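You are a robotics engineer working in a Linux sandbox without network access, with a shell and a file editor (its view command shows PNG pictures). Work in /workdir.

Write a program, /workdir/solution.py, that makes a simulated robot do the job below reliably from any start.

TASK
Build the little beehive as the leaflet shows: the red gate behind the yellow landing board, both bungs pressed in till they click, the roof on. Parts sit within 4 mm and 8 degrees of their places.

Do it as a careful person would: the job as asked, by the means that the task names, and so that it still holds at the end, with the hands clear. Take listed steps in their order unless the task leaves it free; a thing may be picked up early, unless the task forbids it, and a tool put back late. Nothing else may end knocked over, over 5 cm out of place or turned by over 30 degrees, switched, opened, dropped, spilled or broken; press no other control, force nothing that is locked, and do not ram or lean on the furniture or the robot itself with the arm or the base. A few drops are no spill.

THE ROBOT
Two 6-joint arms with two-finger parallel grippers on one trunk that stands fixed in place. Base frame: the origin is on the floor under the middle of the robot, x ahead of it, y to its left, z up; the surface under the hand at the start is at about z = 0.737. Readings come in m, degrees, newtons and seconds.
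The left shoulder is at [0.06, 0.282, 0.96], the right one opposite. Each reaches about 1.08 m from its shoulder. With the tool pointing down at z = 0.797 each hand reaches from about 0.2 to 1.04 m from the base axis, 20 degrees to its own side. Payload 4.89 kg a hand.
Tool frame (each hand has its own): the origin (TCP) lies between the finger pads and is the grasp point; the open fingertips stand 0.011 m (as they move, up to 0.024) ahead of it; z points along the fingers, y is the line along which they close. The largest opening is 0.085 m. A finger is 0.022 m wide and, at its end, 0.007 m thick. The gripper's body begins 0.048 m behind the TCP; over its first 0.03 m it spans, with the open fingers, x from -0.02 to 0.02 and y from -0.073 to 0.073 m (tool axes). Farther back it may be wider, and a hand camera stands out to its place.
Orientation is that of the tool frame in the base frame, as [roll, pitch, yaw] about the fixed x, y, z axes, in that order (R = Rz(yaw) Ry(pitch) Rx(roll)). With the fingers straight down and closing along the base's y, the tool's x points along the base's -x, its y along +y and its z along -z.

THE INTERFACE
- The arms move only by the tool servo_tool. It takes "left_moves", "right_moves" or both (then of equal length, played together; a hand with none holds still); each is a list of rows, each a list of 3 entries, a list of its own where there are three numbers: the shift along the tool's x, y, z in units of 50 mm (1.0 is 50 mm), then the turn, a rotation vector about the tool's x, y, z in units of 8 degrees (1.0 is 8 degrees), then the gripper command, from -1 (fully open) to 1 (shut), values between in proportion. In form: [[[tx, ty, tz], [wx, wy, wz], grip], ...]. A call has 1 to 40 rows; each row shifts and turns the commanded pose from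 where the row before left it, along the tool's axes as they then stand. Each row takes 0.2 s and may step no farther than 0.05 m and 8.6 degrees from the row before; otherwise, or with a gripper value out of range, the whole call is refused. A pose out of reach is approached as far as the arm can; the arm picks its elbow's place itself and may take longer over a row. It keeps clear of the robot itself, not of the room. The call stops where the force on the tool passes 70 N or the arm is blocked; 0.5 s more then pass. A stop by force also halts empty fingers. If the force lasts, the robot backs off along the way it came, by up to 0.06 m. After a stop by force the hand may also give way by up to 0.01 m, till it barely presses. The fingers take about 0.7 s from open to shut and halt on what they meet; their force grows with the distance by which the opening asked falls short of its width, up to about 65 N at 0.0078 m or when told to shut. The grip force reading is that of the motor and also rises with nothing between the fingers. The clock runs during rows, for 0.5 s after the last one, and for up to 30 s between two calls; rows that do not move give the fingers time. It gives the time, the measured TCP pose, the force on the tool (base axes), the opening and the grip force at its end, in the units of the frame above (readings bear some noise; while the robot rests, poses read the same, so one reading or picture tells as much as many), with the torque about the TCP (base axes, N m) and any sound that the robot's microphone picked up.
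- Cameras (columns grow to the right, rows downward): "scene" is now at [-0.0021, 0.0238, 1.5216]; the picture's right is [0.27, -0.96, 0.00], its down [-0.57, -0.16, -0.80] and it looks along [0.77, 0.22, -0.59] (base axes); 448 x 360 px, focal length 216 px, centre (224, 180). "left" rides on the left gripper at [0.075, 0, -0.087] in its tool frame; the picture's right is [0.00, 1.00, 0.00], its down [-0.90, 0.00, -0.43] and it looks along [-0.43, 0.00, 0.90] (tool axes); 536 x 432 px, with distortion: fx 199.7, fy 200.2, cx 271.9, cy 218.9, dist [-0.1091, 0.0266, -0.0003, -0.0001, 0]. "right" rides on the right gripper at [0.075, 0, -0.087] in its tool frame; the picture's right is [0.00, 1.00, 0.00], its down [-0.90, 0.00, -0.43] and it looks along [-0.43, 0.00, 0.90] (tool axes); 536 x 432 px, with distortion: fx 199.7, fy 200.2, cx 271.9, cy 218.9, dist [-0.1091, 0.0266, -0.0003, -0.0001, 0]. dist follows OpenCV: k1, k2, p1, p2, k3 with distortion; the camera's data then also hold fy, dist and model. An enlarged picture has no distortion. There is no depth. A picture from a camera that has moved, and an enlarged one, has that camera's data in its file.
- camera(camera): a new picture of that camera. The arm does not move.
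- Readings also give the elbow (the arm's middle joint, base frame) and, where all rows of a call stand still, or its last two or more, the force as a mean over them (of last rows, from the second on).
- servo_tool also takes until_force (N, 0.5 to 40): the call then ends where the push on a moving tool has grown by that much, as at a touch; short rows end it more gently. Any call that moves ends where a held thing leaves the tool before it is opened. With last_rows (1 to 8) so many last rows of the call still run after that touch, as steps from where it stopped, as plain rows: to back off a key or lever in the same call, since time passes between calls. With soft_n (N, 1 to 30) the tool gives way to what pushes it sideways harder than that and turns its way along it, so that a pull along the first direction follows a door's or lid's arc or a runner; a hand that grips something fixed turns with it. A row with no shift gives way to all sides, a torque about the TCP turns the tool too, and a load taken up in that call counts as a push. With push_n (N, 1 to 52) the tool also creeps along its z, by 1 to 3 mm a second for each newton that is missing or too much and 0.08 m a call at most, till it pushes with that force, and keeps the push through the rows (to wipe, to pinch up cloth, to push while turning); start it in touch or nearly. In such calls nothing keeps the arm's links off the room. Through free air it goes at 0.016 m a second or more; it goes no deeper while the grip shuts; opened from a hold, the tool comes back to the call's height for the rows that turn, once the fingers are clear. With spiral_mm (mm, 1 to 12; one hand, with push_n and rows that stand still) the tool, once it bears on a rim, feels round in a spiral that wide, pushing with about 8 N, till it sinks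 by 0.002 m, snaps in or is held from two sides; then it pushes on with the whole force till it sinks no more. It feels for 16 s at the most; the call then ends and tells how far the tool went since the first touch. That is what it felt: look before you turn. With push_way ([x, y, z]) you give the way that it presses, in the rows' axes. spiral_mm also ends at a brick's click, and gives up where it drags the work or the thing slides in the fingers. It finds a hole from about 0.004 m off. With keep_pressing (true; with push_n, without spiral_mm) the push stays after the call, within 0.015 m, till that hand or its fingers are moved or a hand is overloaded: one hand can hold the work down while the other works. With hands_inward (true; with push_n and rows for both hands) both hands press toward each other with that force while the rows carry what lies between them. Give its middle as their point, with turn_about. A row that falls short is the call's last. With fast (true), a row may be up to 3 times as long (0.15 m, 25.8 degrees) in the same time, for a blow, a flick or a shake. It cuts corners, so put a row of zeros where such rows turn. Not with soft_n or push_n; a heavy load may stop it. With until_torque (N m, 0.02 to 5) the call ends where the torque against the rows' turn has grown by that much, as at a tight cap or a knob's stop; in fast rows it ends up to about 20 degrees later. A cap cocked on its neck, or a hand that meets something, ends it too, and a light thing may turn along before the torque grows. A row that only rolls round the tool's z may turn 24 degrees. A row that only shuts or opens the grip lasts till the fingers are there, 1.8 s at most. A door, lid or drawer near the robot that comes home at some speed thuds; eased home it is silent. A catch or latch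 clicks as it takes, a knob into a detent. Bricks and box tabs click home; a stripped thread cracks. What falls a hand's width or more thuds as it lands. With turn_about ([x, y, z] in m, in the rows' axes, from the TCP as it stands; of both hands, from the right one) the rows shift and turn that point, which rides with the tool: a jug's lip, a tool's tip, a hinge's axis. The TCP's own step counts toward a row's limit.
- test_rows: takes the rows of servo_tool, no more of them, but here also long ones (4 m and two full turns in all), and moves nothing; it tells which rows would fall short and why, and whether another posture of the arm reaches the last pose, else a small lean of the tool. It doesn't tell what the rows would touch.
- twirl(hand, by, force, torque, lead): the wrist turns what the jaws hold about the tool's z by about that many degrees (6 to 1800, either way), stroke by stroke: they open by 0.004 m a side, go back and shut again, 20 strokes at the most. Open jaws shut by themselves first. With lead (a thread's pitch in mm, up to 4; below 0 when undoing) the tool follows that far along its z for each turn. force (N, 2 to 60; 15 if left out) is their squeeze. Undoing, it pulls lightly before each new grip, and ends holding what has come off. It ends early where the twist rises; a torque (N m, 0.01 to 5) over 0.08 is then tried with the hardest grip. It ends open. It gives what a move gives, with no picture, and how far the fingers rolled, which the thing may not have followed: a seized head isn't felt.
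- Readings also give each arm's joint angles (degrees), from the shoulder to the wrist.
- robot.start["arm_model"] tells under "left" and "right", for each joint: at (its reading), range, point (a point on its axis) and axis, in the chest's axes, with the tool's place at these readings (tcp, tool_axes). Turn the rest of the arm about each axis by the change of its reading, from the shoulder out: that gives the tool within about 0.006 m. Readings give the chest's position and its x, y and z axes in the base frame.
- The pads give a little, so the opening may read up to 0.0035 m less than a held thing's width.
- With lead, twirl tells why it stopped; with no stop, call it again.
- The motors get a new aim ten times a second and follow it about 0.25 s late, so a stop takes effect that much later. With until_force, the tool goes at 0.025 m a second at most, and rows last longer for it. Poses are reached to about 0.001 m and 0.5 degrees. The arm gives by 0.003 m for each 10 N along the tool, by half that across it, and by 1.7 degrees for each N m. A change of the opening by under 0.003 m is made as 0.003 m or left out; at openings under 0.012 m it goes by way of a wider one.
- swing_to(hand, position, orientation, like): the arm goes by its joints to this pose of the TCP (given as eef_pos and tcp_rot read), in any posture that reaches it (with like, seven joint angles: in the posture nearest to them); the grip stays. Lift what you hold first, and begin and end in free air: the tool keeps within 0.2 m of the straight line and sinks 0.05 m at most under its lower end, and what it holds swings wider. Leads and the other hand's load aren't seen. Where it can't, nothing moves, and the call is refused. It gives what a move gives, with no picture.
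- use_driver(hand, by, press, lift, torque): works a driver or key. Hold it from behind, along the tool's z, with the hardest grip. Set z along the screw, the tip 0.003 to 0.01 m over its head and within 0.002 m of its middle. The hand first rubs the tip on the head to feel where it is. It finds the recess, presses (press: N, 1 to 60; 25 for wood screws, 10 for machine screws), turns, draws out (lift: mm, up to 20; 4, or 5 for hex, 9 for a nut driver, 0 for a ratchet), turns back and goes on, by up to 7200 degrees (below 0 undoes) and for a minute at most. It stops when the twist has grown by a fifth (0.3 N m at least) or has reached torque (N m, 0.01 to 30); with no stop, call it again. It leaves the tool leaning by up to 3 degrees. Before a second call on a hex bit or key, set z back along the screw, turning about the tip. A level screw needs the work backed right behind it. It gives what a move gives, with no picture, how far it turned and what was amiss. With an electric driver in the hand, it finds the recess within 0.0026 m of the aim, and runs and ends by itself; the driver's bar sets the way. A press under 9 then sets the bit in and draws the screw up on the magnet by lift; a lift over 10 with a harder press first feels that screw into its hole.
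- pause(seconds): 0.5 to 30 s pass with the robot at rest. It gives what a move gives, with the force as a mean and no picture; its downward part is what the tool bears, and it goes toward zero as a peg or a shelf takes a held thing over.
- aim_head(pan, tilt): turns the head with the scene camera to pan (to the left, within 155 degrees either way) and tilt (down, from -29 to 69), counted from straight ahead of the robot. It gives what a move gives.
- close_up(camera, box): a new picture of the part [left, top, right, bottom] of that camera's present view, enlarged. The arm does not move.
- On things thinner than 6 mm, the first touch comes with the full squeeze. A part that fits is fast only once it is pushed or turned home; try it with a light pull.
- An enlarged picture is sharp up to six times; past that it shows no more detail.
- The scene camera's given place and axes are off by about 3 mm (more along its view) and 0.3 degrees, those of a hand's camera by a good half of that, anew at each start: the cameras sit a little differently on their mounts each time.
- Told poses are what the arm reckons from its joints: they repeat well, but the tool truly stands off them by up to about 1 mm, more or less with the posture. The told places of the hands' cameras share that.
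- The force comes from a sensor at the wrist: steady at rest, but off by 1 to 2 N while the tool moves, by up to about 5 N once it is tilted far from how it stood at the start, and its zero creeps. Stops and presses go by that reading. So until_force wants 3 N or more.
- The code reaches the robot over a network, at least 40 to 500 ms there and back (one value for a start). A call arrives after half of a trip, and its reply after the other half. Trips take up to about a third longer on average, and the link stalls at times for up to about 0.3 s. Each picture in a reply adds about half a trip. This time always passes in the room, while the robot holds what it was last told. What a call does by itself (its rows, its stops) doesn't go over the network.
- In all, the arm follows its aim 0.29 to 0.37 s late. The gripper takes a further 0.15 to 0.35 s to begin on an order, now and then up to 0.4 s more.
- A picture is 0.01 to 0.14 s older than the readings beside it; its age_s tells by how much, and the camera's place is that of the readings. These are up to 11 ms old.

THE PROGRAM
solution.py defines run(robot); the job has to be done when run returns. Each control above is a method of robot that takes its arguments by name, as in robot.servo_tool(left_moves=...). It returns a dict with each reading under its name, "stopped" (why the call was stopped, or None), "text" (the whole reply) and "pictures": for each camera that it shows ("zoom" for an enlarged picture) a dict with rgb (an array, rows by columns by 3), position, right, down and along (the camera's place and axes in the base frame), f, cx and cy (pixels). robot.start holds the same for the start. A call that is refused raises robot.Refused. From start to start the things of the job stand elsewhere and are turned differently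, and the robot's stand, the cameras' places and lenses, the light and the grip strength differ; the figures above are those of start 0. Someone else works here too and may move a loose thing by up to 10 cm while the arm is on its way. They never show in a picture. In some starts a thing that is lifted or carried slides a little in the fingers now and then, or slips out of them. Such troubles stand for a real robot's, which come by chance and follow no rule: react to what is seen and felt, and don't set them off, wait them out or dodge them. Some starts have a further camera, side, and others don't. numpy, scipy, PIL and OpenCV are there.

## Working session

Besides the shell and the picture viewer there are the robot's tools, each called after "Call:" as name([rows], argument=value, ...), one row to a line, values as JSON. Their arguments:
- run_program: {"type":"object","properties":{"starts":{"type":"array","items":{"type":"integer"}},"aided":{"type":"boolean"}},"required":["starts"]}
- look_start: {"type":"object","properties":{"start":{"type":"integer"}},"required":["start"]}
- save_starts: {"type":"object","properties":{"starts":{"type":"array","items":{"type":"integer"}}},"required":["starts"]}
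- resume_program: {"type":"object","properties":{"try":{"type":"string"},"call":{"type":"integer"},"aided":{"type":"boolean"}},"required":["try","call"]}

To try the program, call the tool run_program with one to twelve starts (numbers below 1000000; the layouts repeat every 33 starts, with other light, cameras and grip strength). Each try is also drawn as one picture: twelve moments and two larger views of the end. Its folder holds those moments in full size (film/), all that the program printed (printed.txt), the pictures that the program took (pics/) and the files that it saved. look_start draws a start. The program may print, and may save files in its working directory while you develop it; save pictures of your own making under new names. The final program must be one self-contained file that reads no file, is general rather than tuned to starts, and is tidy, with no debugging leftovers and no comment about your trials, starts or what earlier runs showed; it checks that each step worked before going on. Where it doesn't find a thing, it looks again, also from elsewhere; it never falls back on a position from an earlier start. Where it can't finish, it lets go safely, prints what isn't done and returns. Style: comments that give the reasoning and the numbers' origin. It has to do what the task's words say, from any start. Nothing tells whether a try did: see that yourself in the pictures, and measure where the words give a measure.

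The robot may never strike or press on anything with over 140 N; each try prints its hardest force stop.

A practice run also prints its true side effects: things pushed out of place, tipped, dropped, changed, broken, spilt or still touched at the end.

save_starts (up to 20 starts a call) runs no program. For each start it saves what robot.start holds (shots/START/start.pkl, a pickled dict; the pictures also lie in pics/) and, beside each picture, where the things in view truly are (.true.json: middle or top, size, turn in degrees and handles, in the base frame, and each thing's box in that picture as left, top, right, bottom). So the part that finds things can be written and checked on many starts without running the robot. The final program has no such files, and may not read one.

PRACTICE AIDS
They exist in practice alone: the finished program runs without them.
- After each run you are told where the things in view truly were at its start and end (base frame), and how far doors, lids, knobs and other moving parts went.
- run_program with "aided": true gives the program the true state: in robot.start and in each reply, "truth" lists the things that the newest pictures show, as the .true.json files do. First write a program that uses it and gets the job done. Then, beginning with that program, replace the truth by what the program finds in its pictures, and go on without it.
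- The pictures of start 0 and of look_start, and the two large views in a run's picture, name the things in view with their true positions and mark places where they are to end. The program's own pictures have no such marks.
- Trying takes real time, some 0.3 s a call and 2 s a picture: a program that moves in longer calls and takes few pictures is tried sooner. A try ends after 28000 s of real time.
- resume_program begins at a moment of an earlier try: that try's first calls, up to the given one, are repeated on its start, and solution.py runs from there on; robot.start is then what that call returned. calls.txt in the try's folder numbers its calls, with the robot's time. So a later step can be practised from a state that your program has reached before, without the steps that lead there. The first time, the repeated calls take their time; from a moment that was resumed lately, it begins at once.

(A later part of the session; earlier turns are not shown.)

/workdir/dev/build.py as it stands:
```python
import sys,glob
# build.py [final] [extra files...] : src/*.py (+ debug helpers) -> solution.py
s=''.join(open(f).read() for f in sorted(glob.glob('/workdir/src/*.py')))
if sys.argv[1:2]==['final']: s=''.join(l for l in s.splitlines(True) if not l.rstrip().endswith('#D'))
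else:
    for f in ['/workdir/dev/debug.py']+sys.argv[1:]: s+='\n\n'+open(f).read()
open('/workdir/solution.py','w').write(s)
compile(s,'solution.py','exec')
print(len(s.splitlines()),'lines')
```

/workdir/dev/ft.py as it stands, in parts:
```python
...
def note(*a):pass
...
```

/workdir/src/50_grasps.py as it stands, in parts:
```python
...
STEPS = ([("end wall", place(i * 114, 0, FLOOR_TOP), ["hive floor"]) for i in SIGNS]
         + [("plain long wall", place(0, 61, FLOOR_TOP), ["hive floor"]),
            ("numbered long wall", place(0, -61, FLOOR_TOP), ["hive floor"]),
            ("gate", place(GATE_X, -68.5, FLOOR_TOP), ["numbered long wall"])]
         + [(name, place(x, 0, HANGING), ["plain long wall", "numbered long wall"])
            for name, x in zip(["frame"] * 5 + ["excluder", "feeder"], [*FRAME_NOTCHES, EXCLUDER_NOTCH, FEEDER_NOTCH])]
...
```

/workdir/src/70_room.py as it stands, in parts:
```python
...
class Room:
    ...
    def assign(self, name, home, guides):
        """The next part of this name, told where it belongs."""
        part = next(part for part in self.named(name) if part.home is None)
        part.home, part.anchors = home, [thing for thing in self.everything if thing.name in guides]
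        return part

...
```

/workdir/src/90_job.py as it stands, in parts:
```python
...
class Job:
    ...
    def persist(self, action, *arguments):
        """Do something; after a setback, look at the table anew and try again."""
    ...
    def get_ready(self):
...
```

Call:
run_program(starts=[20,21,22,23,24,25,26,27,28,29,30,31])

```text
start 20: the program ran to its end; ended at 795 s after 458 calls; force stops 0; side effects: none; picture: runs/021_start20/film.png
truly, at the start (base frame, m): hive floor middle [0.786, 0.171, 0.804], turned -91.0 degrees; end wall middle [0.642, -0.007, 0.798], turned -94.0 degrees; end wall middle [0.631, -0.143, 0.798], turned -94.0 degrees; plain long wall middle [0.592, -0.072, 0.798], turned -94.0 degrees; numbered long wall middle [0.543, -0.068, 0.798], turned -94.0 degrees; entrance gate middle [0.575, 0.127, 0.786], turned -131.0 degrees; wax frame middle [0.831, -0.066, 0.81], turned -94.0 degrees; wax frame middle [0.828, -0.1, 0.81], turned -94.0 degrees; wax frame middle [0.826, -0.134, 0.81], turned -94.0 degrees; wax frame middle [0.824, -0.167, 0.81], turned -94.0 degrees; wax frame middle [0.821, -0.201, 0.81], turned -94.0 degrees; queen excluder middle [0.819, -0.233, 0.804], turned -94.0 degrees; syrup feeder middle [0.816, -0.273, 0.81], turned -94.0 degrees; crown board middle [0.65, 0.538, 0.745], turned 97.0 degrees; hive roof middle [0.861, 0.501, 0.774], turned -96.0 degrees; cork bung middle [0.646, 0.304, 0.743], turned 130.0 degrees
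truly, at the end (base frame, m): hive floor middle [0.828, 0.11, 0.804], turned -91.0 degrees; end wall middle [0.845, 0.223, 0.808], turned 179.0 degrees; end wall middle [0.841, -0.004, 0.808], turned 179.0 degrees; plain long wall middle [0.904, 0.11, 0.808], turned -91.0 degrees; numbered long wall middle [0.778, 0.112, 0.808], turned -91.0 degrees; entrance gate middle [0.765, 0.152, 0.796], turned -91.0 degrees; wax frame middle [0.844, 0.198, 0.816], turned -91.0 degrees; wax frame middle [0.842, 0.167, 0.816], turned -91.0 degrees; wax frame middle [0.843, 0.136, 0.816], turned -91.0 degrees; wax frame middle [0.843, 0.105, 0.816], turned -91.0 degrees; wax frame middle [0.841, 0.074, 0.816], turned -91.0 degrees; queen excluder middle [0.841, 0.054, 0.81], turned -91.0 degrees; syrup feeder middle [0.841, 0.03, 0.816], turned -91.0 degrees; crown board middle [0.843, 0.109, 0.878], turned -91.0 degrees; hive roof middle [0.844, 0.11, 0.898], turned 89.0 degrees; cork bung middle [0.844, 0.184, 0.877], turned -172.0 degrees
Setback: the hive floor is not where it was
Setback: the roof slipped out of the fingers
Setback: the roof slipped out of the fingers
The hive is built.

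start 21: the program ran to its end; ended at 452 s after 264 calls; force stops 0; side effects: none; picture: runs/021_start21/film.png
truly, at the start (base frame, m): hive floor middle [0.861, 0.184, 0.815], turned 79.0 degrees; end wall middle [0.76, -0.029, 0.81], turned -91.0 degrees; end wall middle [0.756, -0.165, 0.81], turned -91.0 degrees; plain long wall middle [0.713, -0.096, 0.81], turned -91.0 degrees; numbered long wall middle [0.664, -0.095, 0.81], turned -91.0 degrees; entrance gate middle [0.63, 0.112, 0.797], turned -85.0 degrees; wax frame middle [0.868, -0.007, 0.821], turned -85.0 degrees; wax frame middle [0.871, -0.041, 0.821], turned -85.0 degrees; wax frame middle [0.873, -0.075, 0.821], turned -85.0 degrees; wax frame middle [0.876, -0.108, 0.821], turned -85.0 degrees; wax frame middle [0.879, -0.142, 0.821], turned -85.0 degrees; queen excluder middle [0.881, -0.174, 0.815], turned -85.0 degrees; syrup feeder middle [0.884, -0.214, 0.821], turned -85.0 degrees; crown board middle [0.692, 0.508, 0.756], turned -82.0 degrees; hive roof middle [0.923, 0.544, 0.786], turned -80.0 degrees; cork bung middle [0.635, 0.294, 0.754], turned 23.0 degrees
truly, at the end (base frame, m): hive floor middle [0.859, 0.184, 0.815], turned 78.0 degrees; end wall middle [0.822, 0.076, 0.82], turned 168.0 degrees; end wall middle [0.866, 0.299, 0.82], turned -12.0 degrees; plain long wall middle [0.784, 0.199, 0.82], turned 78.0 degrees; numbered long wall middle [0.907, 0.175, 0.82], turned 78.0 degrees; entrance gate middle [0.912, 0.133, 0.807], turned 78.0 degrees; wax frame middle [0.868, -0.007, 0.821], turned -85.0 degrees; wax frame middle [0.871, -0.041, 0.821], turned -85.0 degrees; wax frame middle [0.873, -0.075, 0.821], turned -85.0 degrees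; wax frame middle [0.876, -0.108, 0.821], turned -85.0 degrees; wax frame middle [0.879, -0.142, 0.821], turned -85.0 degrees; queen excluder middle [0.881, -0.174, 0.815], turned -85.0 degrees; syrup feeder middle [0.884, -0.214, 0.821], turned -85.0 degrees; crown board middle [0.692, 0.508, 0.756], turned -82.0 degrees; hive roof middle [0.923, 0.544, 0.786], turned -80.0 degrees; cork bung middle [0.635, 0.294, 0.754], turned 23.0 degrees
Setback: the gate does not sit right
Setback: the gate cannot be brought to its place
Setback: the gate is not where it was
Setback: the gate cannot be brought to its place
Setback: the gate cannot be brought to its place
Setback: the gate cannot be brought to its place
Setback: the gate cannot be brought to its place
Setback: the gate cannot be brought to its place
Stopped: 8 attempts failed. Not done: gate, frame, frame, frame, frame, frame, excluder, feeder, crown board, bung, bung, roof

start 22: the program ran to its end; ended at 804 s after 427 calls; force stops 0; side effects: none; picture: runs/021_start22/film.png
truly, at the start (base frame, m): hive floor middle [0.8, 0.016, 0.805], turned 86.0 degrees; end wall middle [0.761, -0.237, 0.8], turned -106.0 degrees; end wall middle [0.722, -0.367, 0.8], turned -106.0 degrees; plain long wall middle [0.699, -0.289, 0.8], turned -106.0 degrees; numbered long wall middle [0.651, -0.275, 0.8], turned -106.0 degrees; entrance gate middle [0.624, 0.001, 0.738], turned 119.0 degrees; wax frame middle [0.895, -0.203, 0.811], turned -93.0 degrees; wax frame middle [0.894, -0.237, 0.811], turned -93.0 degrees; wax frame middle [0.892, -0.271, 0.811], turned -93.0 degrees; wax frame middle [0.891, -0.305, 0.811], turned -93.0 degrees; wax frame middle [0.889, -0.339, 0.811],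 turned -93.0 degrees; queen excluder middle [0.888, -0.371, 0.805], turned -93.0 degrees; syrup feeder middle [0.886, -0.411, 0.811], turned -93.0 degrees; crown board middle [0.683, 0.36, 0.746], turned 92.0 degrees; hive roof middle [0.909, 0.346, 0.776], turned -98.0 degrees; cork bung middle [0.642, 0.145, 0.744], turned -12.0 degrees
truly, at the end (base frame, m): hive floor middle [0.8, 0.016, 0.805], turned 86.0 degrees; end wall middle [0.779, -0.097, 0.81], turned -4.0 degrees; end wall middle [0.792, 0.131, 0.81], turned 176.0 degrees; plain long wall middle [0.724, 0.02, 0.81], turned 86.0 degrees; numbered long wall middle [0.85, 0.012, 0.81], turned 86.0 degrees; entrance gate middle [0.861, -0.029, 0.797], turned 86.0 degrees; wax frame middle [0.779, -0.071, 0.817], turned -94.0 degrees; wax frame middle [0.781, -0.039, 0.817], turned -94.0 degrees; wax frame middle [0.784, -0.008, 0.817], turned -94.0 degrees; wax frame middle [0.786, 0.023, 0.817], turned -94.0 degrees; wax frame middle [0.788, 0.053, 0.817], turned -94.0 degrees; queen excluder middle [0.789, 0.073, 0.811], turned -94.0 degrees; syrup feeder middle [0.79, 0.097, 0.817], turned -94.0 degrees; crown board middle [0.785, 0.017, 0.879], turned 86.0 degrees; hive roof middle [0.785, 0.017, 0.899], turned 87.0 degrees; cork bung middle [0.78, -0.058, 0.878], turned -23.0 degrees
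Setback: the gate does not sit right
Setback: the bung is not where it was
The hive is built.

start 23: the program ran to its end; ended at 662 s after 463 calls; force stops 0; side effects: none; picture: runs/021_start23/film.png
truly, at the start (base frame, m): hive floor middle [0.863, 0.122, 0.813], turned 96.0 degrees; end wall middle [0.712, -0.12, 0.808], turned -86.0 degrees; end wall middle [0.721, -0.256, 0.808], turned -86.0 degrees; plain long wall middle [0.672, -0.191, 0.808], turned -86.0 degrees; numbered long wall middle [0.623, -0.194, 0.808], turned -86.0 degrees; entrance gate middle [0.646, 0.063, 0.795], turned -101.0 degrees; wax frame middle [0.848, -0.076, 0.819], turned -81.0 degrees; wax frame middle [0.853, -0.109, 0.819], turned -81.0 degrees; wax frame middle [0.859, -0.143, 0.819], turned -81.0 degrees; wax frame middle [0.865, -0.176, 0.819], turned -81.0 degrees; wax frame middle [0.87, -0.21, 0.819], turned -81.0 degrees; queen excluder middle [0.876, -0.241, 0.813], turned -81.0 degrees; syrup feeder middle [0.882, -0.281, 0.819], turned -81.0 degrees; crown board middle [0.698, 0.462, 0.754], turned -91.0 degrees; hive roof middle [0.893, 0.444, 0.784], turned -94.0 degrees; cork bung middle [0.653, 0.233, 0.752], turned 23.0 degrees
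truly, at the end (base frame, m): hive floor middle [0.863, 0.122, 0.813], turned 96.0 degrees; end wall middle [0.859, 0.007, 0.818], turned 6.0 degrees; end wall middle [0.836, 0.234, 0.818], turned 6.0 degrees; plain long wall middle [0.787, 0.114, 0.818], turned 96.0 degrees; numbered long wall middle [0.912, 0.127, 0.818], turned 96.0 degrees; entrance gate middle [0.939, 0.093, 0.807], turned 92.0 degrees; wax frame middle [0.848, -0.076, 0.819], turned -81.0 degrees; wax frame middle [0.853, -0.109, 0.819], turned -81.0 degrees; wax frame middle [0.859, -0.143, 0.819], turned -81.0 degrees; wax frame middle [0.865, -0.176, 0.819], turned -81.0 degrees; wax frame middle [0.87, -0.21, 0.819], turned -81.0 degrees; queen excluder middle [0.876, -0.241, 0.813], turned -81.0 degrees; syrup feeder middle [0.882, -0.281, 0.819], turned -81.0 degrees; crown board middle [0.698, 0.462, 0.754], turned -91.0 degrees; hive roof middle [0.893, 0.444, 0.784], turned -94.0 degrees; cork bung middle [0.653, 0.233, 0.752], turned 23.0 degrees
Setback: the gate does not sit right
Setback: the gate is not where it was
Setback: the gate has not been found
Setback: the gate cannot be brought to its place
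Setback: the gate is not where it was
Setback: the gate cannot be brought to its place
Setback: the gate cannot be brought to its place
Setback: the gate cannot be brought to its place
Stopped: 8 attempts failed. Not done: gate, frame, frame, frame, frame, frame, excluder, feeder, crown board, bung, bung, roof

start 24: the program ran to its end; ended at 763 s after 404 calls; force stops 0; side effects: none; picture: runs/021_start24/film.png
truly, at the start (base frame, m): hive floor middle [0.862, 0.222, 0.819], turned 84.0 degrees; end wall middle [0.706, -0.054, 0.814], turned -99.0 degrees; end wall middle [0.683, -0.189, 0.814], turned -99.0 degrees; plain long wall middle [0.65, -0.114, 0.814], turned -99.0 degrees; numbered long wall middle [0.602, -0.106, 0.814], turned -99.0 degrees; entrance gate middle [0.635, 0.166, 0.801], turned -106.0 degrees; wax frame middle [0.947, -0.008, 0.825], turned -115.0 degrees; wax frame middle [0.932, -0.039, 0.825], turned -115.0 degrees; wax frame middle [0.918, -0.07, 0.825], turned -115.0 degrees; wax frame middle [0.904, -0.101, 0.825], turned -115.0 degrees; wax frame middle [0.89, -0.132, 0.825], turned -115.0 degrees; queen excluder middle [0.877, -0.161, 0.819], turned -115.0 degrees; syrup feeder middle [0.86, -0.197, 0.825], turned -115.0 degrees; crown board middle [0.66, 0.491, 0.76], turned -95.0 degrees; hive roof middle [0.865, 0.578, 0.79], turned -90.0 degrees; cork bung middle [0.659, 0.308, 0.758], turned -68.0 degrees
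truly, at the end (base frame, m): hive floor middle [0.856, 0.222, 0.819], turned 83.0 degrees; end wall middle [0.828, 0.11, 0.824], turned 173.0 degrees; end wall middle [0.854, 0.337, 0.824], turned -7.0 degrees; plain long wall middle [0.781, 0.231, 0.824], turned 83.0 degrees; numbered long wall middle [0.906, 0.216, 0.824], turned 83.0 degrees; entrance gate middle [0.914, 0.175, 0.811], turned 83.0 degrees; wax frame middle [0.831, 0.137, 0.831], turned -97.0 degrees; wax frame middle [0.841, 0.229, 0.831], turned -97.0 degrees; wax frame middle [0.846, 0.26, 0.831], turned -97.0 degrees; queen excluder middle [0.849, 0.281, 0.825], turned -97.0 degrees; syrup feeder middle [0.851, 0.305, 0.831], turned -97.0 degrees; crown board middle [0.841, 0.224, 0.893], turned 83.0 degrees; hive roof middle [0.843, 0.225, 0.913], turned 83.0 degrees; cork bung middle [0.832, 0.15, 0.893], turned -136.0 degrees; cork bung middle [0.85, 0.298, 0.892], turned 32.0 degrees
The hive is built.

start 25: the program ran to its end; ended at 835 s after 419 calls; force stops 0; side effects: none; picture: runs/021_start25/film.png
truly, at the start (base frame, m): hive floor middle [0.74, 0.181, 0.814], turned 106.0 degrees; end wall middle [0.628, -0.069, 0.809], turned -105.0 degrees; end wall middle [0.593, -0.201, 0.809], turned -105.0 degrees; plain long wall middle [0.567, -0.123, 0.809], turned -105.0 degrees; numbered long wall middle [0.52, -0.111, 0.809], turned -105.0 degrees; entrance gate middle [0.517, 0.082, 0.796], turned -75.0 degrees; wax frame middle [0.744, -0.03, 0.82], turned -76.0 degrees; wax frame middle [0.752, -0.063, 0.82], turned -76.0 degrees; wax frame middle [0.76, -0.096, 0.82], turned -76.0 degrees; wax frame middle [0.768, -0.129, 0.82], turned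 -76.0 degrees; wax frame middle [0.776, -0.162, 0.82], turned -76.0 degrees; queen excluder middle [0.784, -0.193, 0.814], turned -76.0 degrees; syrup feeder middle [0.794, -0.232, 0.82], turned -76.0 degrees; crown board middle [0.598, 0.504, 0.755], turned -91.0 degrees; hive roof middle [0.793, 0.518, 0.785], turned -90.0 degrees; cork bung middle [0.544, 0.287, 0.753], turned -101.0 degrees
truly, at the end (base frame, m): hive floor middle [0.74, 0.181, 0.814], turned 106.0 degrees; end wall middle [0.758, 0.067, 0.819], turned 16.0 degrees; end wall middle [0.694, 0.285, 0.819], turned -164.0 degrees; plain long wall middle [0.668, 0.158, 0.819], turned 107.0 degrees; numbered long wall middle [0.788, 0.194, 0.819], turned 106.0 degrees; entrance gate middle [0.812, 0.159, 0.806], turned 106.0 degrees; wax frame middle [0.75, 0.092, 0.826], turned 107.0 degrees; wax frame middle [0.742, 0.122, 0.826], turned 107.0 degrees; wax frame middle [0.733, 0.151, 0.826], turned 107.0 degrees; wax frame middle [0.725, 0.182, 0.826], turned 107.0 degrees; wax frame middle [0.716, 0.211, 0.826], turned -73.0 degrees; queen excluder middle [0.708, 0.231, 0.82], turned -74.0 degrees; syrup feeder middle [0.702, 0.253, 0.826], turned -74.0 degrees; crown board middle [0.725, 0.176, 0.889], turned -74.0 degrees; hive roof middle [0.726, 0.177, 0.908], turned -74.0 degrees; cork bung middle [0.746, 0.104, 0.888], turned -23.0 degrees
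Setback: the excluder slipped out of the fingers
The hive is built.

start 26: the program ran to its end; ended at 806 s after 422 calls; force stops 0; side effects: none; picture: runs/021_start26/film.png
truly, at the start (base frame, m): hive floor middle [0.732, 0.099, 0.803], turned -91.0 degrees; end wall middle [0.623, -0.103, 0.798], turned -78.0 degrees; end wall middle [0.651, -0.236, 0.798], turned -78.0 degrees; plain long wall middle [0.593, -0.178, 0.798], turned -78.0 degrees; numbered long wall middle [0.545, -0.188, 0.798], turned -78.0 degrees; entrance gate middle [0.538, 0.06, 0.736], turned 34.0 degrees; wax frame middle [0.839, -0.102, 0.809], turned -103.0 degrees; wax frame middle [0.831, -0.135, 0.809], turned -103.0 degrees; wax frame middle [0.823, -0.168, 0.809], turned -103.0 degrees; wax frame middle [0.815, -0.202, 0.809], turned -103.0 degrees; wax frame middle [0.808, -0.235, 0.809], turned -103.0 degrees; queen excluder middle [0.8, -0.266, 0.803], turned -103.0 degrees; syrup feeder middle [0.791, -0.305, 0.809], turned -103.0 degrees; crown board middle [0.581, 0.41, 0.744], turned -94.0 degrees; hive roof middle [0.783, 0.445, 0.774], turned -92.0 degrees; cork bung middle [0.545, 0.212, 0.742], turned -126.0 degrees
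truly, at the end (base frame, m): hive floor middle [0.732, 0.101, 0.803], turned -92.0 degrees; end wall middle [0.751, 0.214, 0.808], turned 178.0 degrees; end wall middle [0.745, -0.014, 0.808], turned 178.0 degrees; plain long wall middle [0.808, 0.099, 0.808], turned -92.0 degrees; numbered long wall middle [0.682, 0.103, 0.808], turned -92.0 degrees; entrance gate middle [0.67, 0.143, 0.795], turned -92.0 degrees; wax frame middle [0.748, 0.157, 0.815], turned -92.0 degrees; wax frame middle [0.748, 0.126, 0.815], turned -92.0 degrees; wax frame middle [0.747, 0.096, 0.815], turned -92.0 degrees; wax frame middle [0.747, 0.065, 0.815], turned -92.0 degrees; queen excluder middle [0.746, 0.044, 0.809], turned -91.0 degrees; syrup feeder middle [0.745, 0.02, 0.815], turned -92.0 degrees; crown board middle [0.748, 0.101, 0.878], turned -92.0 degrees; hive roof middle [0.748, 0.101, 0.897], turned 89.0 degrees; cork bung middle [0.75, 0.176, 0.877], turned 140.0 degrees; cork bung middle [0.745, 0.026, 0.876], turned -119.0 degrees
Setback: the roof was missed by the fingers
The hive is built.

start 27: the program ran to its end; ended at 974 s after 419 calls; force stops 0; side effects: none; picture: runs/021_start27/film.png
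truly, at the start (base frame, m): hive floor middle [0.778, 0.165, 0.811], turned 5.0 degrees; end wall middle [0.725, -0.06, 0.805], turned -98.0 degrees; end wall middle [0.707, -0.194, 0.805], turned -98.0 degrees; plain long wall middle [0.671, -0.121, 0.805], turned -98.0 degrees; numbered long wall middle [0.623, -0.115, 0.805], turned -98.0 degrees; entrance gate middle [0.56, 0.142, 0.743], turned 118.0 degrees; wax frame middle [0.842, -0.004, 0.817], turned -72.0 degrees; wax frame middle [0.853, -0.036, 0.817], turned -72.0 degrees; wax frame middle [0.863, -0.068, 0.817], turned -72.0 degrees; wax frame middle [0.873, -0.101, 0.817], turned -72.0 degrees; wax frame middle [0.884, -0.133, 0.817], turned -72.0 degrees; queen excluder middle [0.894, -0.164, 0.811], turned -72.0 degrees; syrup feeder middle [0.906, -0.202, 0.817], turned -72.0 degrees; crown board middle [0.567, 0.529, 0.752], turned -70.0 degrees; hive roof middle [0.792, 0.533, 0.781], turned -85.0 degrees; cork bung middle [0.55, 0.301, 0.75], turned -80.0 degrees
truly, at the end (base frame, m): hive floor middle [0.777, 0.165, 0.811], turned 5.0 degrees; end wall middle [0.662, 0.17, 0.815], turned -85.0 degrees; end wall middle [0.889, 0.191, 0.815], turned -85.0 degrees; plain long wall middle [0.769, 0.24, 0.815], turned 5.0 degrees; numbered long wall middle [0.78, 0.115, 0.815], turned 5.0 degrees; entrance gate middle [0.742, 0.098, 0.803], turned 5.0 degrees; wax frame middle [0.688, 0.171, 0.823], turned 5.0 degrees; wax frame middle [0.719, 0.174, 0.823], turned 5.0 degrees; wax frame middle [0.75, 0.178, 0.823], turned 5.0 degrees; wax frame middle [0.781, 0.179, 0.823], turned 5.0 degrees; wax frame middle [0.811, 0.183, 0.823], turned 5.0 degrees; queen excluder middle [0.832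, 0.185, 0.817], turned 5.0 degrees; syrup feeder middle [0.856, 0.186, 0.823], turned 5.0 degrees; crown board middle [0.775, 0.179, 0.885], turned 5.0 degrees; hive roof middle [0.776, 0.18, 0.905], turned 5.0 degrees; cork bung middle [0.85, 0.186, 0.884], turned 81.0 degrees
The hive is built.

start 28: the program ran to its end; ended at 898 s after 493 calls; force stops 0; side effects: none; picture: runs/021_start28/film.png
truly, at the start (base frame, m): hive floor middle [0.776, 0.031, 0.819], turned -97.0 degrees; end wall middle [0.668, -0.192, 0.814], turned -86.0 degrees; end wall middle [0.678, -0.328, 0.814], turned -86.0 degrees; plain long wall middle [0.629, -0.263, 0.814], turned -86.0 degrees; numbered long wall middle [0.58, -0.267, 0.814], turned -86.0 degrees; entrance gate middle [0.58, -0.042, 0.801], turned -117.0 degrees; wax frame middle [0.938, -0.192, 0.825], turned -121.0 degrees; wax frame middle [0.92, -0.221, 0.825], turned -121.0 degrees; wax frame middle [0.903, -0.25, 0.825], turned -121.0 degrees; wax frame middle [0.885, -0.279, 0.825], turned -121.0 degrees; wax frame middle [0.868, -0.308, 0.825], turned -121.0 degrees; queen excluder middle [0.851, -0.336, 0.819], turned -121.0 degrees; syrup feeder middle [0.83, -0.37, 0.825], turned -121.0 degrees; crown board middle [0.617, 0.333, 0.76], turned -89.0 degrees; hive roof middle [0.83, 0.349, 0.79], turned -90.0 degrees; cork bung middle [0.637, 0.098, 0.758], turned 60.0 degrees
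truly, at the end (base frame, m): hive floor middle [0.777, 0.032, 0.819], turned -97.0 degrees; end wall middle [0.805, 0.143, 0.824], turned -7.0 degrees; end wall middle [0.777, -0.083, 0.824], turned 173.0 degrees; plain long wall middle [0.852, 0.024, 0.824], turned -97.0 degrees; numbered long wall middle [0.727, 0.039, 0.824], turned -97.0 degrees; entrance gate middle [0.719, 0.08, 0.811], turned -97.0 degrees; wax frame middle [0.794, 0.056, 0.831], turned -97.0 degrees; wax frame middle [0.79, 0.026, 0.831], turned -97.0 degrees; wax frame middle [0.787, -0.006, 0.831], turned -97.0 degrees; queen excluder middle [0.784, -0.026, 0.825], turned 83.0 degrees; syrup feeder middle [0.781, -0.049, 0.831], turned -97.0 degrees; crown board middle [0.792, 0.031, 0.893], turned 83.0 degrees; hive roof middle [0.793, 0.03, 0.913], turned 83.0 degrees; cork bung middle [0.783, -0.044, 0.893], turned 111.0 degrees; cork bung middle [0.801, 0.105, 0.893], turned 131.0 degrees
Setback: the end wall slipped out of the fingers
Setback: the end wall slipped out of the fingers
Setback: the excluder slipped out of the fingers
The hive is built.

start 29: the program ran to its end; ended at 929 s after 402 calls; force stops 0; side effects: none; picture: runs/021_start29/film.png
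truly, at the start (base frame, m): hive floor middle [0.79, 0.198, 0.802], turned 91.0 degrees; end wall middle [0.682, -0.035, 0.797], turned -100.0 degrees; end wall middle [0.658, -0.169, 0.797], turned -100.0 degrees; plain long wall middle [0.626, -0.094, 0.797], turned -100.0 degrees; numbered long wall middle [0.577, -0.086, 0.797], turned -100.0 degrees; entrance gate middle [0.758, -0.001, 0.784], turned -97.0 degrees; wax frame middle [0.904, -0.026, 0.808], turned -95.0 degrees; wax frame middle [0.902, -0.06, 0.808], turned -95.0 degrees; wax frame middle [0.899, -0.094, 0.808], turned -95.0 degrees; wax frame middle [0.896, -0.128, 0.808], turned -95.0 degrees; wax frame middle [0.893, -0.162, 0.808], turned -95.0 degrees; queen excluder middle [0.891, -0.194, 0.802], turned -95.0 degrees; syrup feeder middle [0.887, -0.234, 0.808], turned -95.0 degrees; crown board middle [0.63, 0.538, 0.743], turned 82.0 degrees; hive roof middle [0.851, 0.54, 0.773], turned -96.0 degrees; cork bung middle [0.605, 0.341, 0.741], turned 77.0 degrees
truly, at the end (base frame, m): hive floor middle [0.789, 0.197, 0.802], turned 91.0 degrees; end wall middle [0.776, 0.083, 0.807], turned -179.0 degrees; end wall middle [0.773, 0.311, 0.807], turned -179.0 degrees; plain long wall middle [0.713, 0.195, 0.807], turned 91.0 degrees; numbered long wall middle [0.839, 0.197, 0.807], turned 91.0 degrees; entrance gate middle [0.852, 0.157, 0.794], turned 91.0 degrees; wax frame middle [0.775, 0.109, 0.814], turned -89.0 degrees; wax frame middle [0.775, 0.14, 0.814], turned -89.0 degrees; wax frame middle [0.774, 0.171, 0.814], turned -89.0 degrees; wax frame middle [0.774, 0.202, 0.814], turned -89.0 degrees; wax frame middle [0.774, 0.233, 0.814], turned -89.0 degrees; queen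 excluder middle [0.774, 0.254, 0.808], turned -89.0 degrees; syrup feeder middle [0.771, 0.277, 0.814], turned -89.0 degrees; crown board middle [0.774, 0.198, 0.877], turned 91.0 degrees; hive roof middle [0.775, 0.198, 0.896], turned -89.0 degrees; cork bung middle [0.773, 0.273, 0.875], turned -149.0 degrees
The hive is built.

start 30: the program ran to its end; ended at 797 s after 438 calls; force stops 0; side effects: none; picture: runs/021_start30/film.png
truly, at the start (base frame, m): hive floor middle [0.78, 0.113, 0.819], turned -86.0 degrees; end wall middle [0.59, -0.098, 0.814], turned -95.0 degrees; end wall middle [0.577, -0.233, 0.814], turned -95.0 degrees; plain long wall middle [0.539, -0.161, 0.814], turned -95.0 degrees; numbered long wall middle [0.49, -0.156, 0.814], turned -95.0 degrees; entrance gate middle [0.593, 0.133, 0.752], turned -68.0 degrees; wax frame middle [0.743, -0.107, 0.825], turned -95.0 degrees; wax frame middle [0.74, -0.141, 0.825], turned -95.0 degrees; wax frame middle [0.737, -0.175, 0.825], turned -95.0 degrees; wax frame middle [0.735, -0.209, 0.825], turned -95.0 degrees; wax frame middle [0.732, -0.243, 0.825], turned -95.0 degrees; queen excluder middle [0.729, -0.275, 0.819], turned -95.0 degrees; syrup feeder middle [0.726, -0.314, 0.825], turned -95.0 degrees; crown board middle [0.605, 0.46, 0.76], turned 86.0 degrees; hive roof middle [0.833, 0.489, 0.79], turned -93.0 degrees; cork bung middle [0.539, 0.241, 0.758], turned -129.0 degrees
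truly, at the end (base frame, m): hive floor middle [0.756, 0.065, 0.819], turned -86.0 degrees; end wall middle [0.764, 0.179, 0.824], turned -176.0 degrees; end wall middle [0.778, -0.049, 0.824], turned -176.0 degrees; plain long wall middle [0.832, 0.07, 0.824], turned -86.0 degrees; numbered long wall middle [0.706, 0.063, 0.824], turned -86.0 degrees; entrance gate middle [0.69, 0.101, 0.811], turned -86.0 degrees; wax frame middle [0.766, 0.154, 0.831], turned -87.0 degrees; wax frame middle [0.767, 0.122, 0.831], turned -87.0 degrees; wax frame middle [0.769, 0.092, 0.831], turned -86.0 degrees; wax frame middle [0.772, 0.061, 0.831], turned -87.0 degrees; wax frame middle [0.774, 0.03, 0.831], turned -87.0 degrees; queen excluder middle [0.775, 0.009, 0.825], turned -87.0 degrees; syrup feeder middle [0.776, -0.014, 0.831], turned -87.0 degrees; crown board middle [0.772, 0.066, 0.894], turned 93.0 degrees; hive roof middle [0.772, 0.065, 0.913], turned -87.0 degrees; cork bung middle [0.768, 0.141, 0.893], turned -176.0 degrees
Setback: the hive floor is not where it was
The hive is built.

start 31: the program ran to its end; ended at 838 s after 401 calls; force stops 0; side effects: none; picture: runs/021_start31/film.png
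truly, at the start (base frame, m): hive floor middle [0.769, 0.316, 0.811], turned 110.0 degrees; end wall middle [0.633, 0.015, 0.805], turned -87.0 degrees; end wall middle [0.639, -0.121, 0.805], turned -87.0 degrees; plain long wall middle [0.591, -0.055, 0.805], turned -87.0 degrees; numbered long wall middle [0.542, -0.057, 0.805], turned -87.0 degrees; entrance gate middle [0.539, 0.197, 0.793], turned -87.0 degrees; wax frame middle [0.816, 0.112, 0.817], turned -101.0 degrees; wax frame middle [0.809, 0.078, 0.817], turned -101.0 degrees; wax frame middle [0.803, 0.045, 0.817], turned -101.0 degrees; wax frame middle [0.796, 0.012, 0.817], turned -101.0 degrees; wax frame middle [0.789, -0.022, 0.817], turned -101.0 degrees; queen excluder middle [0.783, -0.053, 0.811], turned -101.0 degrees; syrup feeder middle [0.775, -0.092, 0.817], turned -101.0 degrees; crown board middle [0.519, 0.608, 0.752], turned -80.0 degrees; hive roof middle [0.729, 0.645, 0.781], turned -80.0 degrees; cork bung middle [0.56, 0.413, 0.75], turned -110.0 degrees
truly, at the end (base frame, m): hive floor middle [0.77, 0.315, 0.811], turned 110.0 degrees; end wall middle [0.794, 0.202, 0.815], turned 20.0 degrees; end wall middle [0.718, 0.418, 0.815], turned -160.0 degrees; plain long wall middle [0.698, 0.289, 0.815], turned 110.0 degrees; numbered long wall middle [0.817, 0.331, 0.815], turned 110.0 degrees; entrance gate middle [0.843, 0.298, 0.803], turned 110.0 degrees; wax frame middle [0.784, 0.227, 0.823], turned 109.0 degrees; wax frame middle [0.776, 0.257, 0.823], turned 109.0 degrees; wax frame middle [0.765, 0.285, 0.823], turned 109.0 degrees; wax frame middle [0.754, 0.315, 0.823], turned -71.0 degrees; wax frame middle [0.744, 0.345, 0.823], turned -71.0 degrees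; queen excluder middle [0.736, 0.364, 0.817], turned -70.0 degrees; syrup feeder middle [0.727, 0.385, 0.823], turned -70.0 degrees; crown board middle [0.756, 0.31, 0.885], turned -70.0 degrees; hive roof middle [0.756, 0.31, 0.905], turned -70.0 degrees; cork bung middle [0.73, 0.381, 0.884], turned 65.0 degrees
The hive is built.
```

View /workdir/runs/021_start23/film.png

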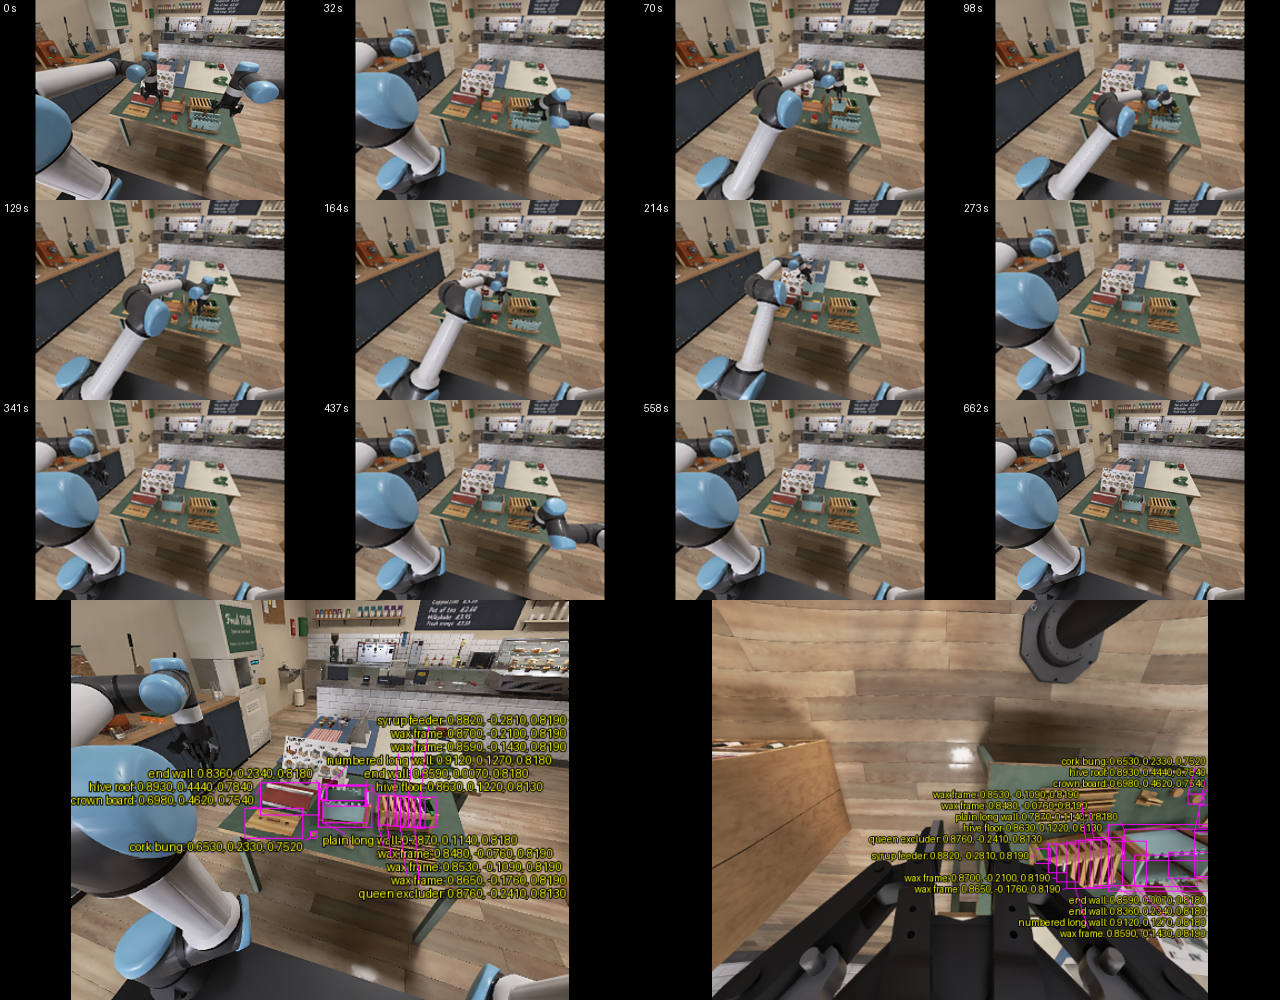

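```bash
cd /workdir && ls runs/021_start23 runs/021_start23/film; ls runs/021_start23/pics | grep png | wc -l; head -c 600 runs/021_start23/calls.txt; cat dev/lg.sh dev/sv.py
```

```text
runs/021_start23:
calls.txt
film
film.png
pics
printed.txt
solution.py

runs/021_start23/film:
00_0s.png
01_32s.png
02_70s.png
03_98s.png
04_129s.png
05_164s.png
06_214s.png
07_273s.png
08_341s.png
09_437s.png
10_558s.png
11_662s.png
326
1 3.4 s servo_tool
2 3.5 s close_up
3 6.7 s servo_tool
4 6.7 s close_up
5 6.9 s close_up
6 7.0 s close_up
7 7.1 s close_up
8 7.2 s close_up
9 18.9 s close_up
10 19.0 s close_up
11 19.1 s close_up
12 21.5 s servo_tool
13 21.5 s close_up
14 24.8 s servo_tool
15 24.8 s close_up
16 29.2 s servo_tool
17 32.4 s servo_tool
18 32.4 s close_up
19 37.3 s servo_tool
20 37.4 s close_up
21 37.5 s close_up
22 37.6 s close_up
23 37.7 s close_up
24 37.9 s close_up
25 38.0 s close_up
26 38.1 s close_up
27 38.2 s close_up
28 56.9 s servo_tool
29 57.0 s close_up
30 57.1 s close_up
31 59.4 s servo_tool
32 61.6 s #!/bin/bash
# lg.sh run from to [all]
f=$(ls -d /workdir/runs/$1)/log.txt
if [ -n "$4" ]; then flt='1'; else flt='!/  mv/ || /TOUCH|stopped|short|push_n|heard|left the|slid/'; fi
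sed -n "/===== $2 /,/===== $3 /p" $f | grep -v ' lock ' | awk "$flt" | sed 's/ view .*//; s/sd ([^)]*)//' | cut -c1-${W:-200}
exec(open('/workdir/dev/common.py').read())
# sv.py cols size run:n[:name|x,y,z[:radius]] ... all views of a snap round a point (default: middle of the last view), wire of named loose thing
ims=[]
for a in sys.argv[3:]:
    run,n,*o=a.split(':');V,T=load(run,n);G=[]
    z=[t for t in T if t.name=='leaflet'][0].pose[2,3]
    if o and o[0] and o[0][0].isalpha():
        G=[t for t in T if t.name.startswith(o[0])];G=[t for t in G if t.cname in(None,'left','right')] or G;c=G[0].middle
    elif o and o[0]:c=np.array([float(x) for x in o[0].split(',')])
    else:
        _r=np.r_[(np.array([V[0].width/2,V[0].height/2])-V[0].centre)/V[0].f,1]@V[0].pose[:3,:3].T;c=V[0].eye+_r*(z+.06-V[0].eye[2])/_r[2]
    r=float(o[1]) if len(o)>1 else .16
    ims+=[wire(v,G,c,int(v.f*r/np.linalg.norm(v.eye-c)),int(sys.argv[2])) for v in V]
mont(ims,int(sys.argv[1]),'/workdir/tmp/m.png')
```

```bash
cd /workdir && cat > dev/upto.py <<'E'
_ALL=list(STEPS)
def _build(self):
    self.get_ready();self.persist(self.survey)
    for step in STEPS[:5]:
        note('=====', self.done, step[0]);self.persist(self.put_in, self.room.assign(*step));self.done+=1
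    note('=====',5,'end')
Job.build=_build
ATTEMPTS=3
E
python3 dev/build.py dev/upto.py; for r in 21 22 23; do echo $r; awk '{printf "%s:%s ",$1,substr($4,1,1)}' runs/021_start$r/calls.txt | cut -c480-900; echo; done; ls runs/021_start23/pics | sed -n 100,140p | tr '\n' ' '
```

```text
2733 lines
21
c 99:s 100:c 101:c 102:s 103:s 104:s 105:s 106:s 107:s 108:s 109:c 110:c 111:s 112:s 113:c 114:c 115:s 116:s 117:s 118:s 119:s 120:s 121:c 122:c 123:s 124:c 125:c 126:s 127:s 128:s 129:s 130:s 131:s 132:s 133:s 134:s 135:s 136:c 137:c 138:s 139:c 140:c 141:c 142:c 143:s 144:c 145:c 146:s 147:c 148:c 149:c 150:c 151:s 152:c 153:c 154:s 155:c 156:c 157:c 158:c 159:c 160:c 161:c 162:c 163:s 164:c 165:c 166:c 167:c 168:s 

22
s 99:c 100:c 101:s 102:c 103:c 104:s 105:s 106:s 107:s 108:s 109:s 110:s 111:s 112:c 113:c 114:s 115:c 116:c 117:s 118:s 119:s 120:s 121:s 122:s 123:c 124:c 125:s 126:s 127:c 128:c 129:s 130:s 131:s 132:s 133:s 134:s 135:s 136:c 137:c 138:c 139:s 140:s 141:s 142:s 143:s 144:s 145:s 146:c 147:c 148:s 149:c 150:c 151:s 152:s 153:s 154:s 155:c 156:c 157:s 158:c 159:c 160:c 161:c 162:s 163:c 164:c 165:s 166:c 167:c 168:s 

23
c 99:c 100:c 101:s 102:s 103:s 104:s 105:s 106:s 107:s 108:s 109:s 110:c 111:c 112:s 113:c 114:c 115:s 116:s 117:s 118:s 119:s 120:c 121:c 122:s 123:c 124:c 125:s 126:s 127:s 128:s 129:s 130:s 131:c 132:c 133:s 134:c 135:c 136:s 137:s 138:s 139:s 140:c 141:c 142:s 143:c 144:c 145:c 146:c 147:s 148:c 149:c 150:s 151:c 152:c 153:c 154:c 155:c 156:c 157:c 158:c 159:s 160:c 161:c 162:c 163:c 164:s 165:c 166:c 167:c 168:c 

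120_zoom.png 121_zoom.json 121_zoom.png 122_zoom.json 122_zoom.png 134_zoom.json 134_zoom.png 135_zoom.json 135_zoom.png 137_zoom.json 137_zoom.png 138_zoom.json 138_zoom.png 145_zoom.json 145_zoom.png 146_zoom.json 146_zoom.png 148_zoom.json 148_zoom.png 149_zoom.json 149_zoom.png 158_zoom.json 158_zoom.png 159_zoom.json 159_zoom.png 161_zoom.json 161_zoom.png 162_zoom.json 162_zoom.png 167_zoom.json 167_zoom.png 168_zoom.json 168_zoom.png 171_zoom.json 171_zoom.png 172_zoom.json 172_zoom.png 173_zoom.json 173_zoom.png 174_zoom.json 174_zoom.png 
```

Call:
run_program(starts=[21,22,23])

```text
start 21: the program ran to its end; ended at 283 s after 140 calls; force stops 0; side effects: none; picture: runs/022_start21/film.png
truly, at the start (base frame, m): hive floor middle [0.861, 0.184, 0.815], turned 79.0 degrees; end wall middle [0.76, -0.029, 0.81], turned -91.0 degrees; end wall middle [0.756, -0.165, 0.81], turned -91.0 degrees; plain long wall middle [0.713, -0.096, 0.81], turned -91.0 degrees; numbered long wall middle [0.664, -0.095, 0.81], turned -91.0 degrees; entrance gate middle [0.63, 0.112, 0.797], turned -85.0 degrees; wax frame middle [0.868, -0.007, 0.821], turned -85.0 degrees; wax frame middle [0.871, -0.041, 0.821], turned -85.0 degrees; wax frame middle [0.873, -0.075, 0.821], turned -85.0 degrees; wax frame middle [0.876, -0.108, 0.821], turned -85.0 degrees; wax frame middle [0.879, -0.142, 0.821], turned -85.0 degrees; queen excluder middle [0.881, -0.174, 0.815], turned -85.0 degrees; syrup feeder middle [0.884, -0.214, 0.821], turned -85.0 degrees; crown board middle [0.692, 0.508, 0.756], turned -82.0 degrees; hive roof middle [0.923, 0.544, 0.786], turned -80.0 degrees; cork bung middle [0.635, 0.294, 0.754], turned 23.0 degrees
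truly, at the end (base frame, m): hive floor middle [0.86, 0.184, 0.815], turned 79.0 degrees; end wall middle [0.821, 0.075, 0.82], turned 169.0 degrees; end wall middle [0.867, 0.299, 0.82], turned -11.0 degrees; plain long wall middle [0.785, 0.199, 0.82], turned 79.0 degrees; numbered long wall middle [0.909, 0.176, 0.82], turned 79.0 degrees; entrance gate middle [0.914, 0.134, 0.807], turned 79.0 degrees; wax frame middle [0.868, -0.007, 0.821], turned -85.0 degrees; wax frame middle [0.871, -0.041, 0.821], turned -85.0 degrees; wax frame middle [0.873, -0.075, 0.821], turned -85.0 degrees; wax frame middle [0.876, -0.108, 0.821], turned -85.0 degrees; wax frame middle [0.879, -0.142, 0.821], turned -85.0 degrees; queen excluder middle [0.881, -0.174, 0.815], turned -85.0 degrees; syrup feeder middle [0.884, -0.214, 0.821], turned -85.0 degrees; crown board middle [0.692, 0.508, 0.756], turned -82.0 degrees; hive roof middle [0.923, 0.544, 0.786], turned -80.0 degrees; cork bung middle [0.635, 0.294, 0.754], turned 23.0 degrees
The hive is built.

start 22: the program ran to its end; ended at 330 s after 161 calls; force stops 0; side effects: none; picture: runs/022_start22/film.png
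truly, at the start (base frame, m): hive floor middle [0.8, 0.016, 0.805], turned 86.0 degrees; end wall middle [0.761, -0.237, 0.8], turned -106.0 degrees; end wall middle [0.722, -0.367, 0.8], turned -106.0 degrees; plain long wall middle [0.699, -0.289, 0.8], turned -106.0 degrees; numbered long wall middle [0.651, -0.275, 0.8], turned -106.0 degrees; entrance gate middle [0.624, 0.001, 0.738], turned 119.0 degrees; wax frame middle [0.895, -0.203, 0.811], turned -93.0 degrees; wax frame middle [0.894, -0.237, 0.811], turned -93.0 degrees; wax frame middle [0.892, -0.271, 0.811], turned -93.0 degrees; wax frame middle [0.891, -0.305, 0.811], turned -93.0 degrees; wax frame middle [0.889, -0.339, 0.811], turned -93.0 degrees; queen excluder middle [0.888, -0.371, 0.805], turned -93.0 degrees; syrup feeder middle [0.886, -0.411, 0.811], turned -93.0 degrees; crown board middle [0.683, 0.36, 0.746], turned 92.0 degrees; hive roof middle [0.909, 0.346, 0.776], turned -98.0 degrees; cork bung middle [0.642, 0.145, 0.744], turned -12.0 degrees
truly, at the end (base frame, m): hive floor middle [0.8, 0.016, 0.805], turned 86.0 degrees; end wall middle [0.778, -0.096, 0.81], turned -3.0 degrees; end wall middle [0.792, 0.131, 0.81], turned 176.0 degrees; plain long wall middle [0.724, 0.021, 0.81], turned 87.0 degrees; numbered long wall middle [0.85, 0.012, 0.81], turned 86.0 degrees; entrance gate middle [0.86, -0.029, 0.797], turned 86.0 degrees; wax frame middle [0.895, -0.203, 0.811], turned -93.0 degrees; wax frame middle [0.894, -0.237, 0.811], turned -93.0 degrees; wax frame middle [0.892, -0.271, 0.811], turned -93.0 degrees; wax frame middle [0.891, -0.305, 0.811], turned -93.0 degrees; wax frame middle [0.889, -0.339, 0.811], turned -93.0 degrees; queen excluder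 middle [0.888, -0.371, 0.805], turned -93.0 degrees; syrup feeder middle [0.886, -0.411, 0.811], turned -93.0 degrees; crown board middle [0.683, 0.36, 0.746], turned 92.0 degrees; hive roof middle [0.909, 0.346, 0.776], turned -98.0 degrees; cork bung middle [0.642, 0.145, 0.744], turned -12.0 degrees
Setback: the gate cannot be taken as planned
The hive is built.

start 23: the program ran to its end; ended at 290 s after 149 calls; force stops 0; side effects: none; picture: runs/022_start23/film.png
truly, at the start (base frame, m): hive floor middle [0.863, 0.122, 0.813], turned 96.0 degrees; end wall middle [0.712, -0.12, 0.808], turned -86.0 degrees; end wall middle [0.721, -0.256, 0.808], turned -86.0 degrees; plain long wall middle [0.672, -0.191, 0.808], turned -86.0 degrees; numbered long wall middle [0.623, -0.194, 0.808], turned -86.0 degrees; entrance gate middle [0.646, 0.063, 0.795], turned -101.0 degrees; wax frame middle [0.848, -0.076, 0.819], turned -81.0 degrees; wax frame middle [0.853, -0.109, 0.819], turned -81.0 degrees; wax frame middle [0.859, -0.143, 0.819], turned -81.0 degrees; wax frame middle [0.865, -0.176, 0.819], turned -81.0 degrees; wax frame middle [0.87, -0.21, 0.819], turned -81.0 degrees; queen excluder middle [0.876, -0.241, 0.813], turned -81.0 degrees; syrup feeder middle [0.882, -0.281, 0.819], turned -81.0 degrees; crown board middle [0.698, 0.462, 0.754], turned -91.0 degrees; hive roof middle [0.893, 0.444, 0.784], turned -94.0 degrees; cork bung middle [0.653, 0.233, 0.752], turned 23.0 degrees
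truly, at the end (base frame, m): hive floor middle [0.863, 0.122, 0.813], turned 96.0 degrees; end wall middle [0.858, 0.007, 0.818], turned 6.0 degrees; end wall middle [0.836, 0.234, 0.818], turned 6.0 degrees; plain long wall middle [0.787, 0.115, 0.818], turned 96.0 degrees; numbered long wall middle [0.913, 0.128, 0.818], turned 95.0 degrees; entrance gate middle [0.929, 0.09, 0.805], turned 95.0 degrees; wax frame middle [0.848, -0.076, 0.819], turned -81.0 degrees; wax frame middle [0.853, -0.109, 0.819], turned -81.0 degrees; wax frame middle [0.859, -0.143, 0.819], turned -81.0 degrees; wax frame middle [0.865, -0.176, 0.819], turned -81.0 degrees; wax frame middle [0.87, -0.21, 0.819], turned -81.0 degrees; queen excluder middle [0.876, -0.241, 0.813], turned -81.0 degrees; syrup feeder middle [0.882, -0.281, 0.819], turned -81.0 degrees; crown board middle [0.698, 0.462, 0.754], turned -91.0 degrees; hive roof middle [0.893, 0.444, 0.784], turned -94.0 degrees; cork bung middle [0.653, 0.233, 0.752], turned 23.0 degrees
The hive is built.
```

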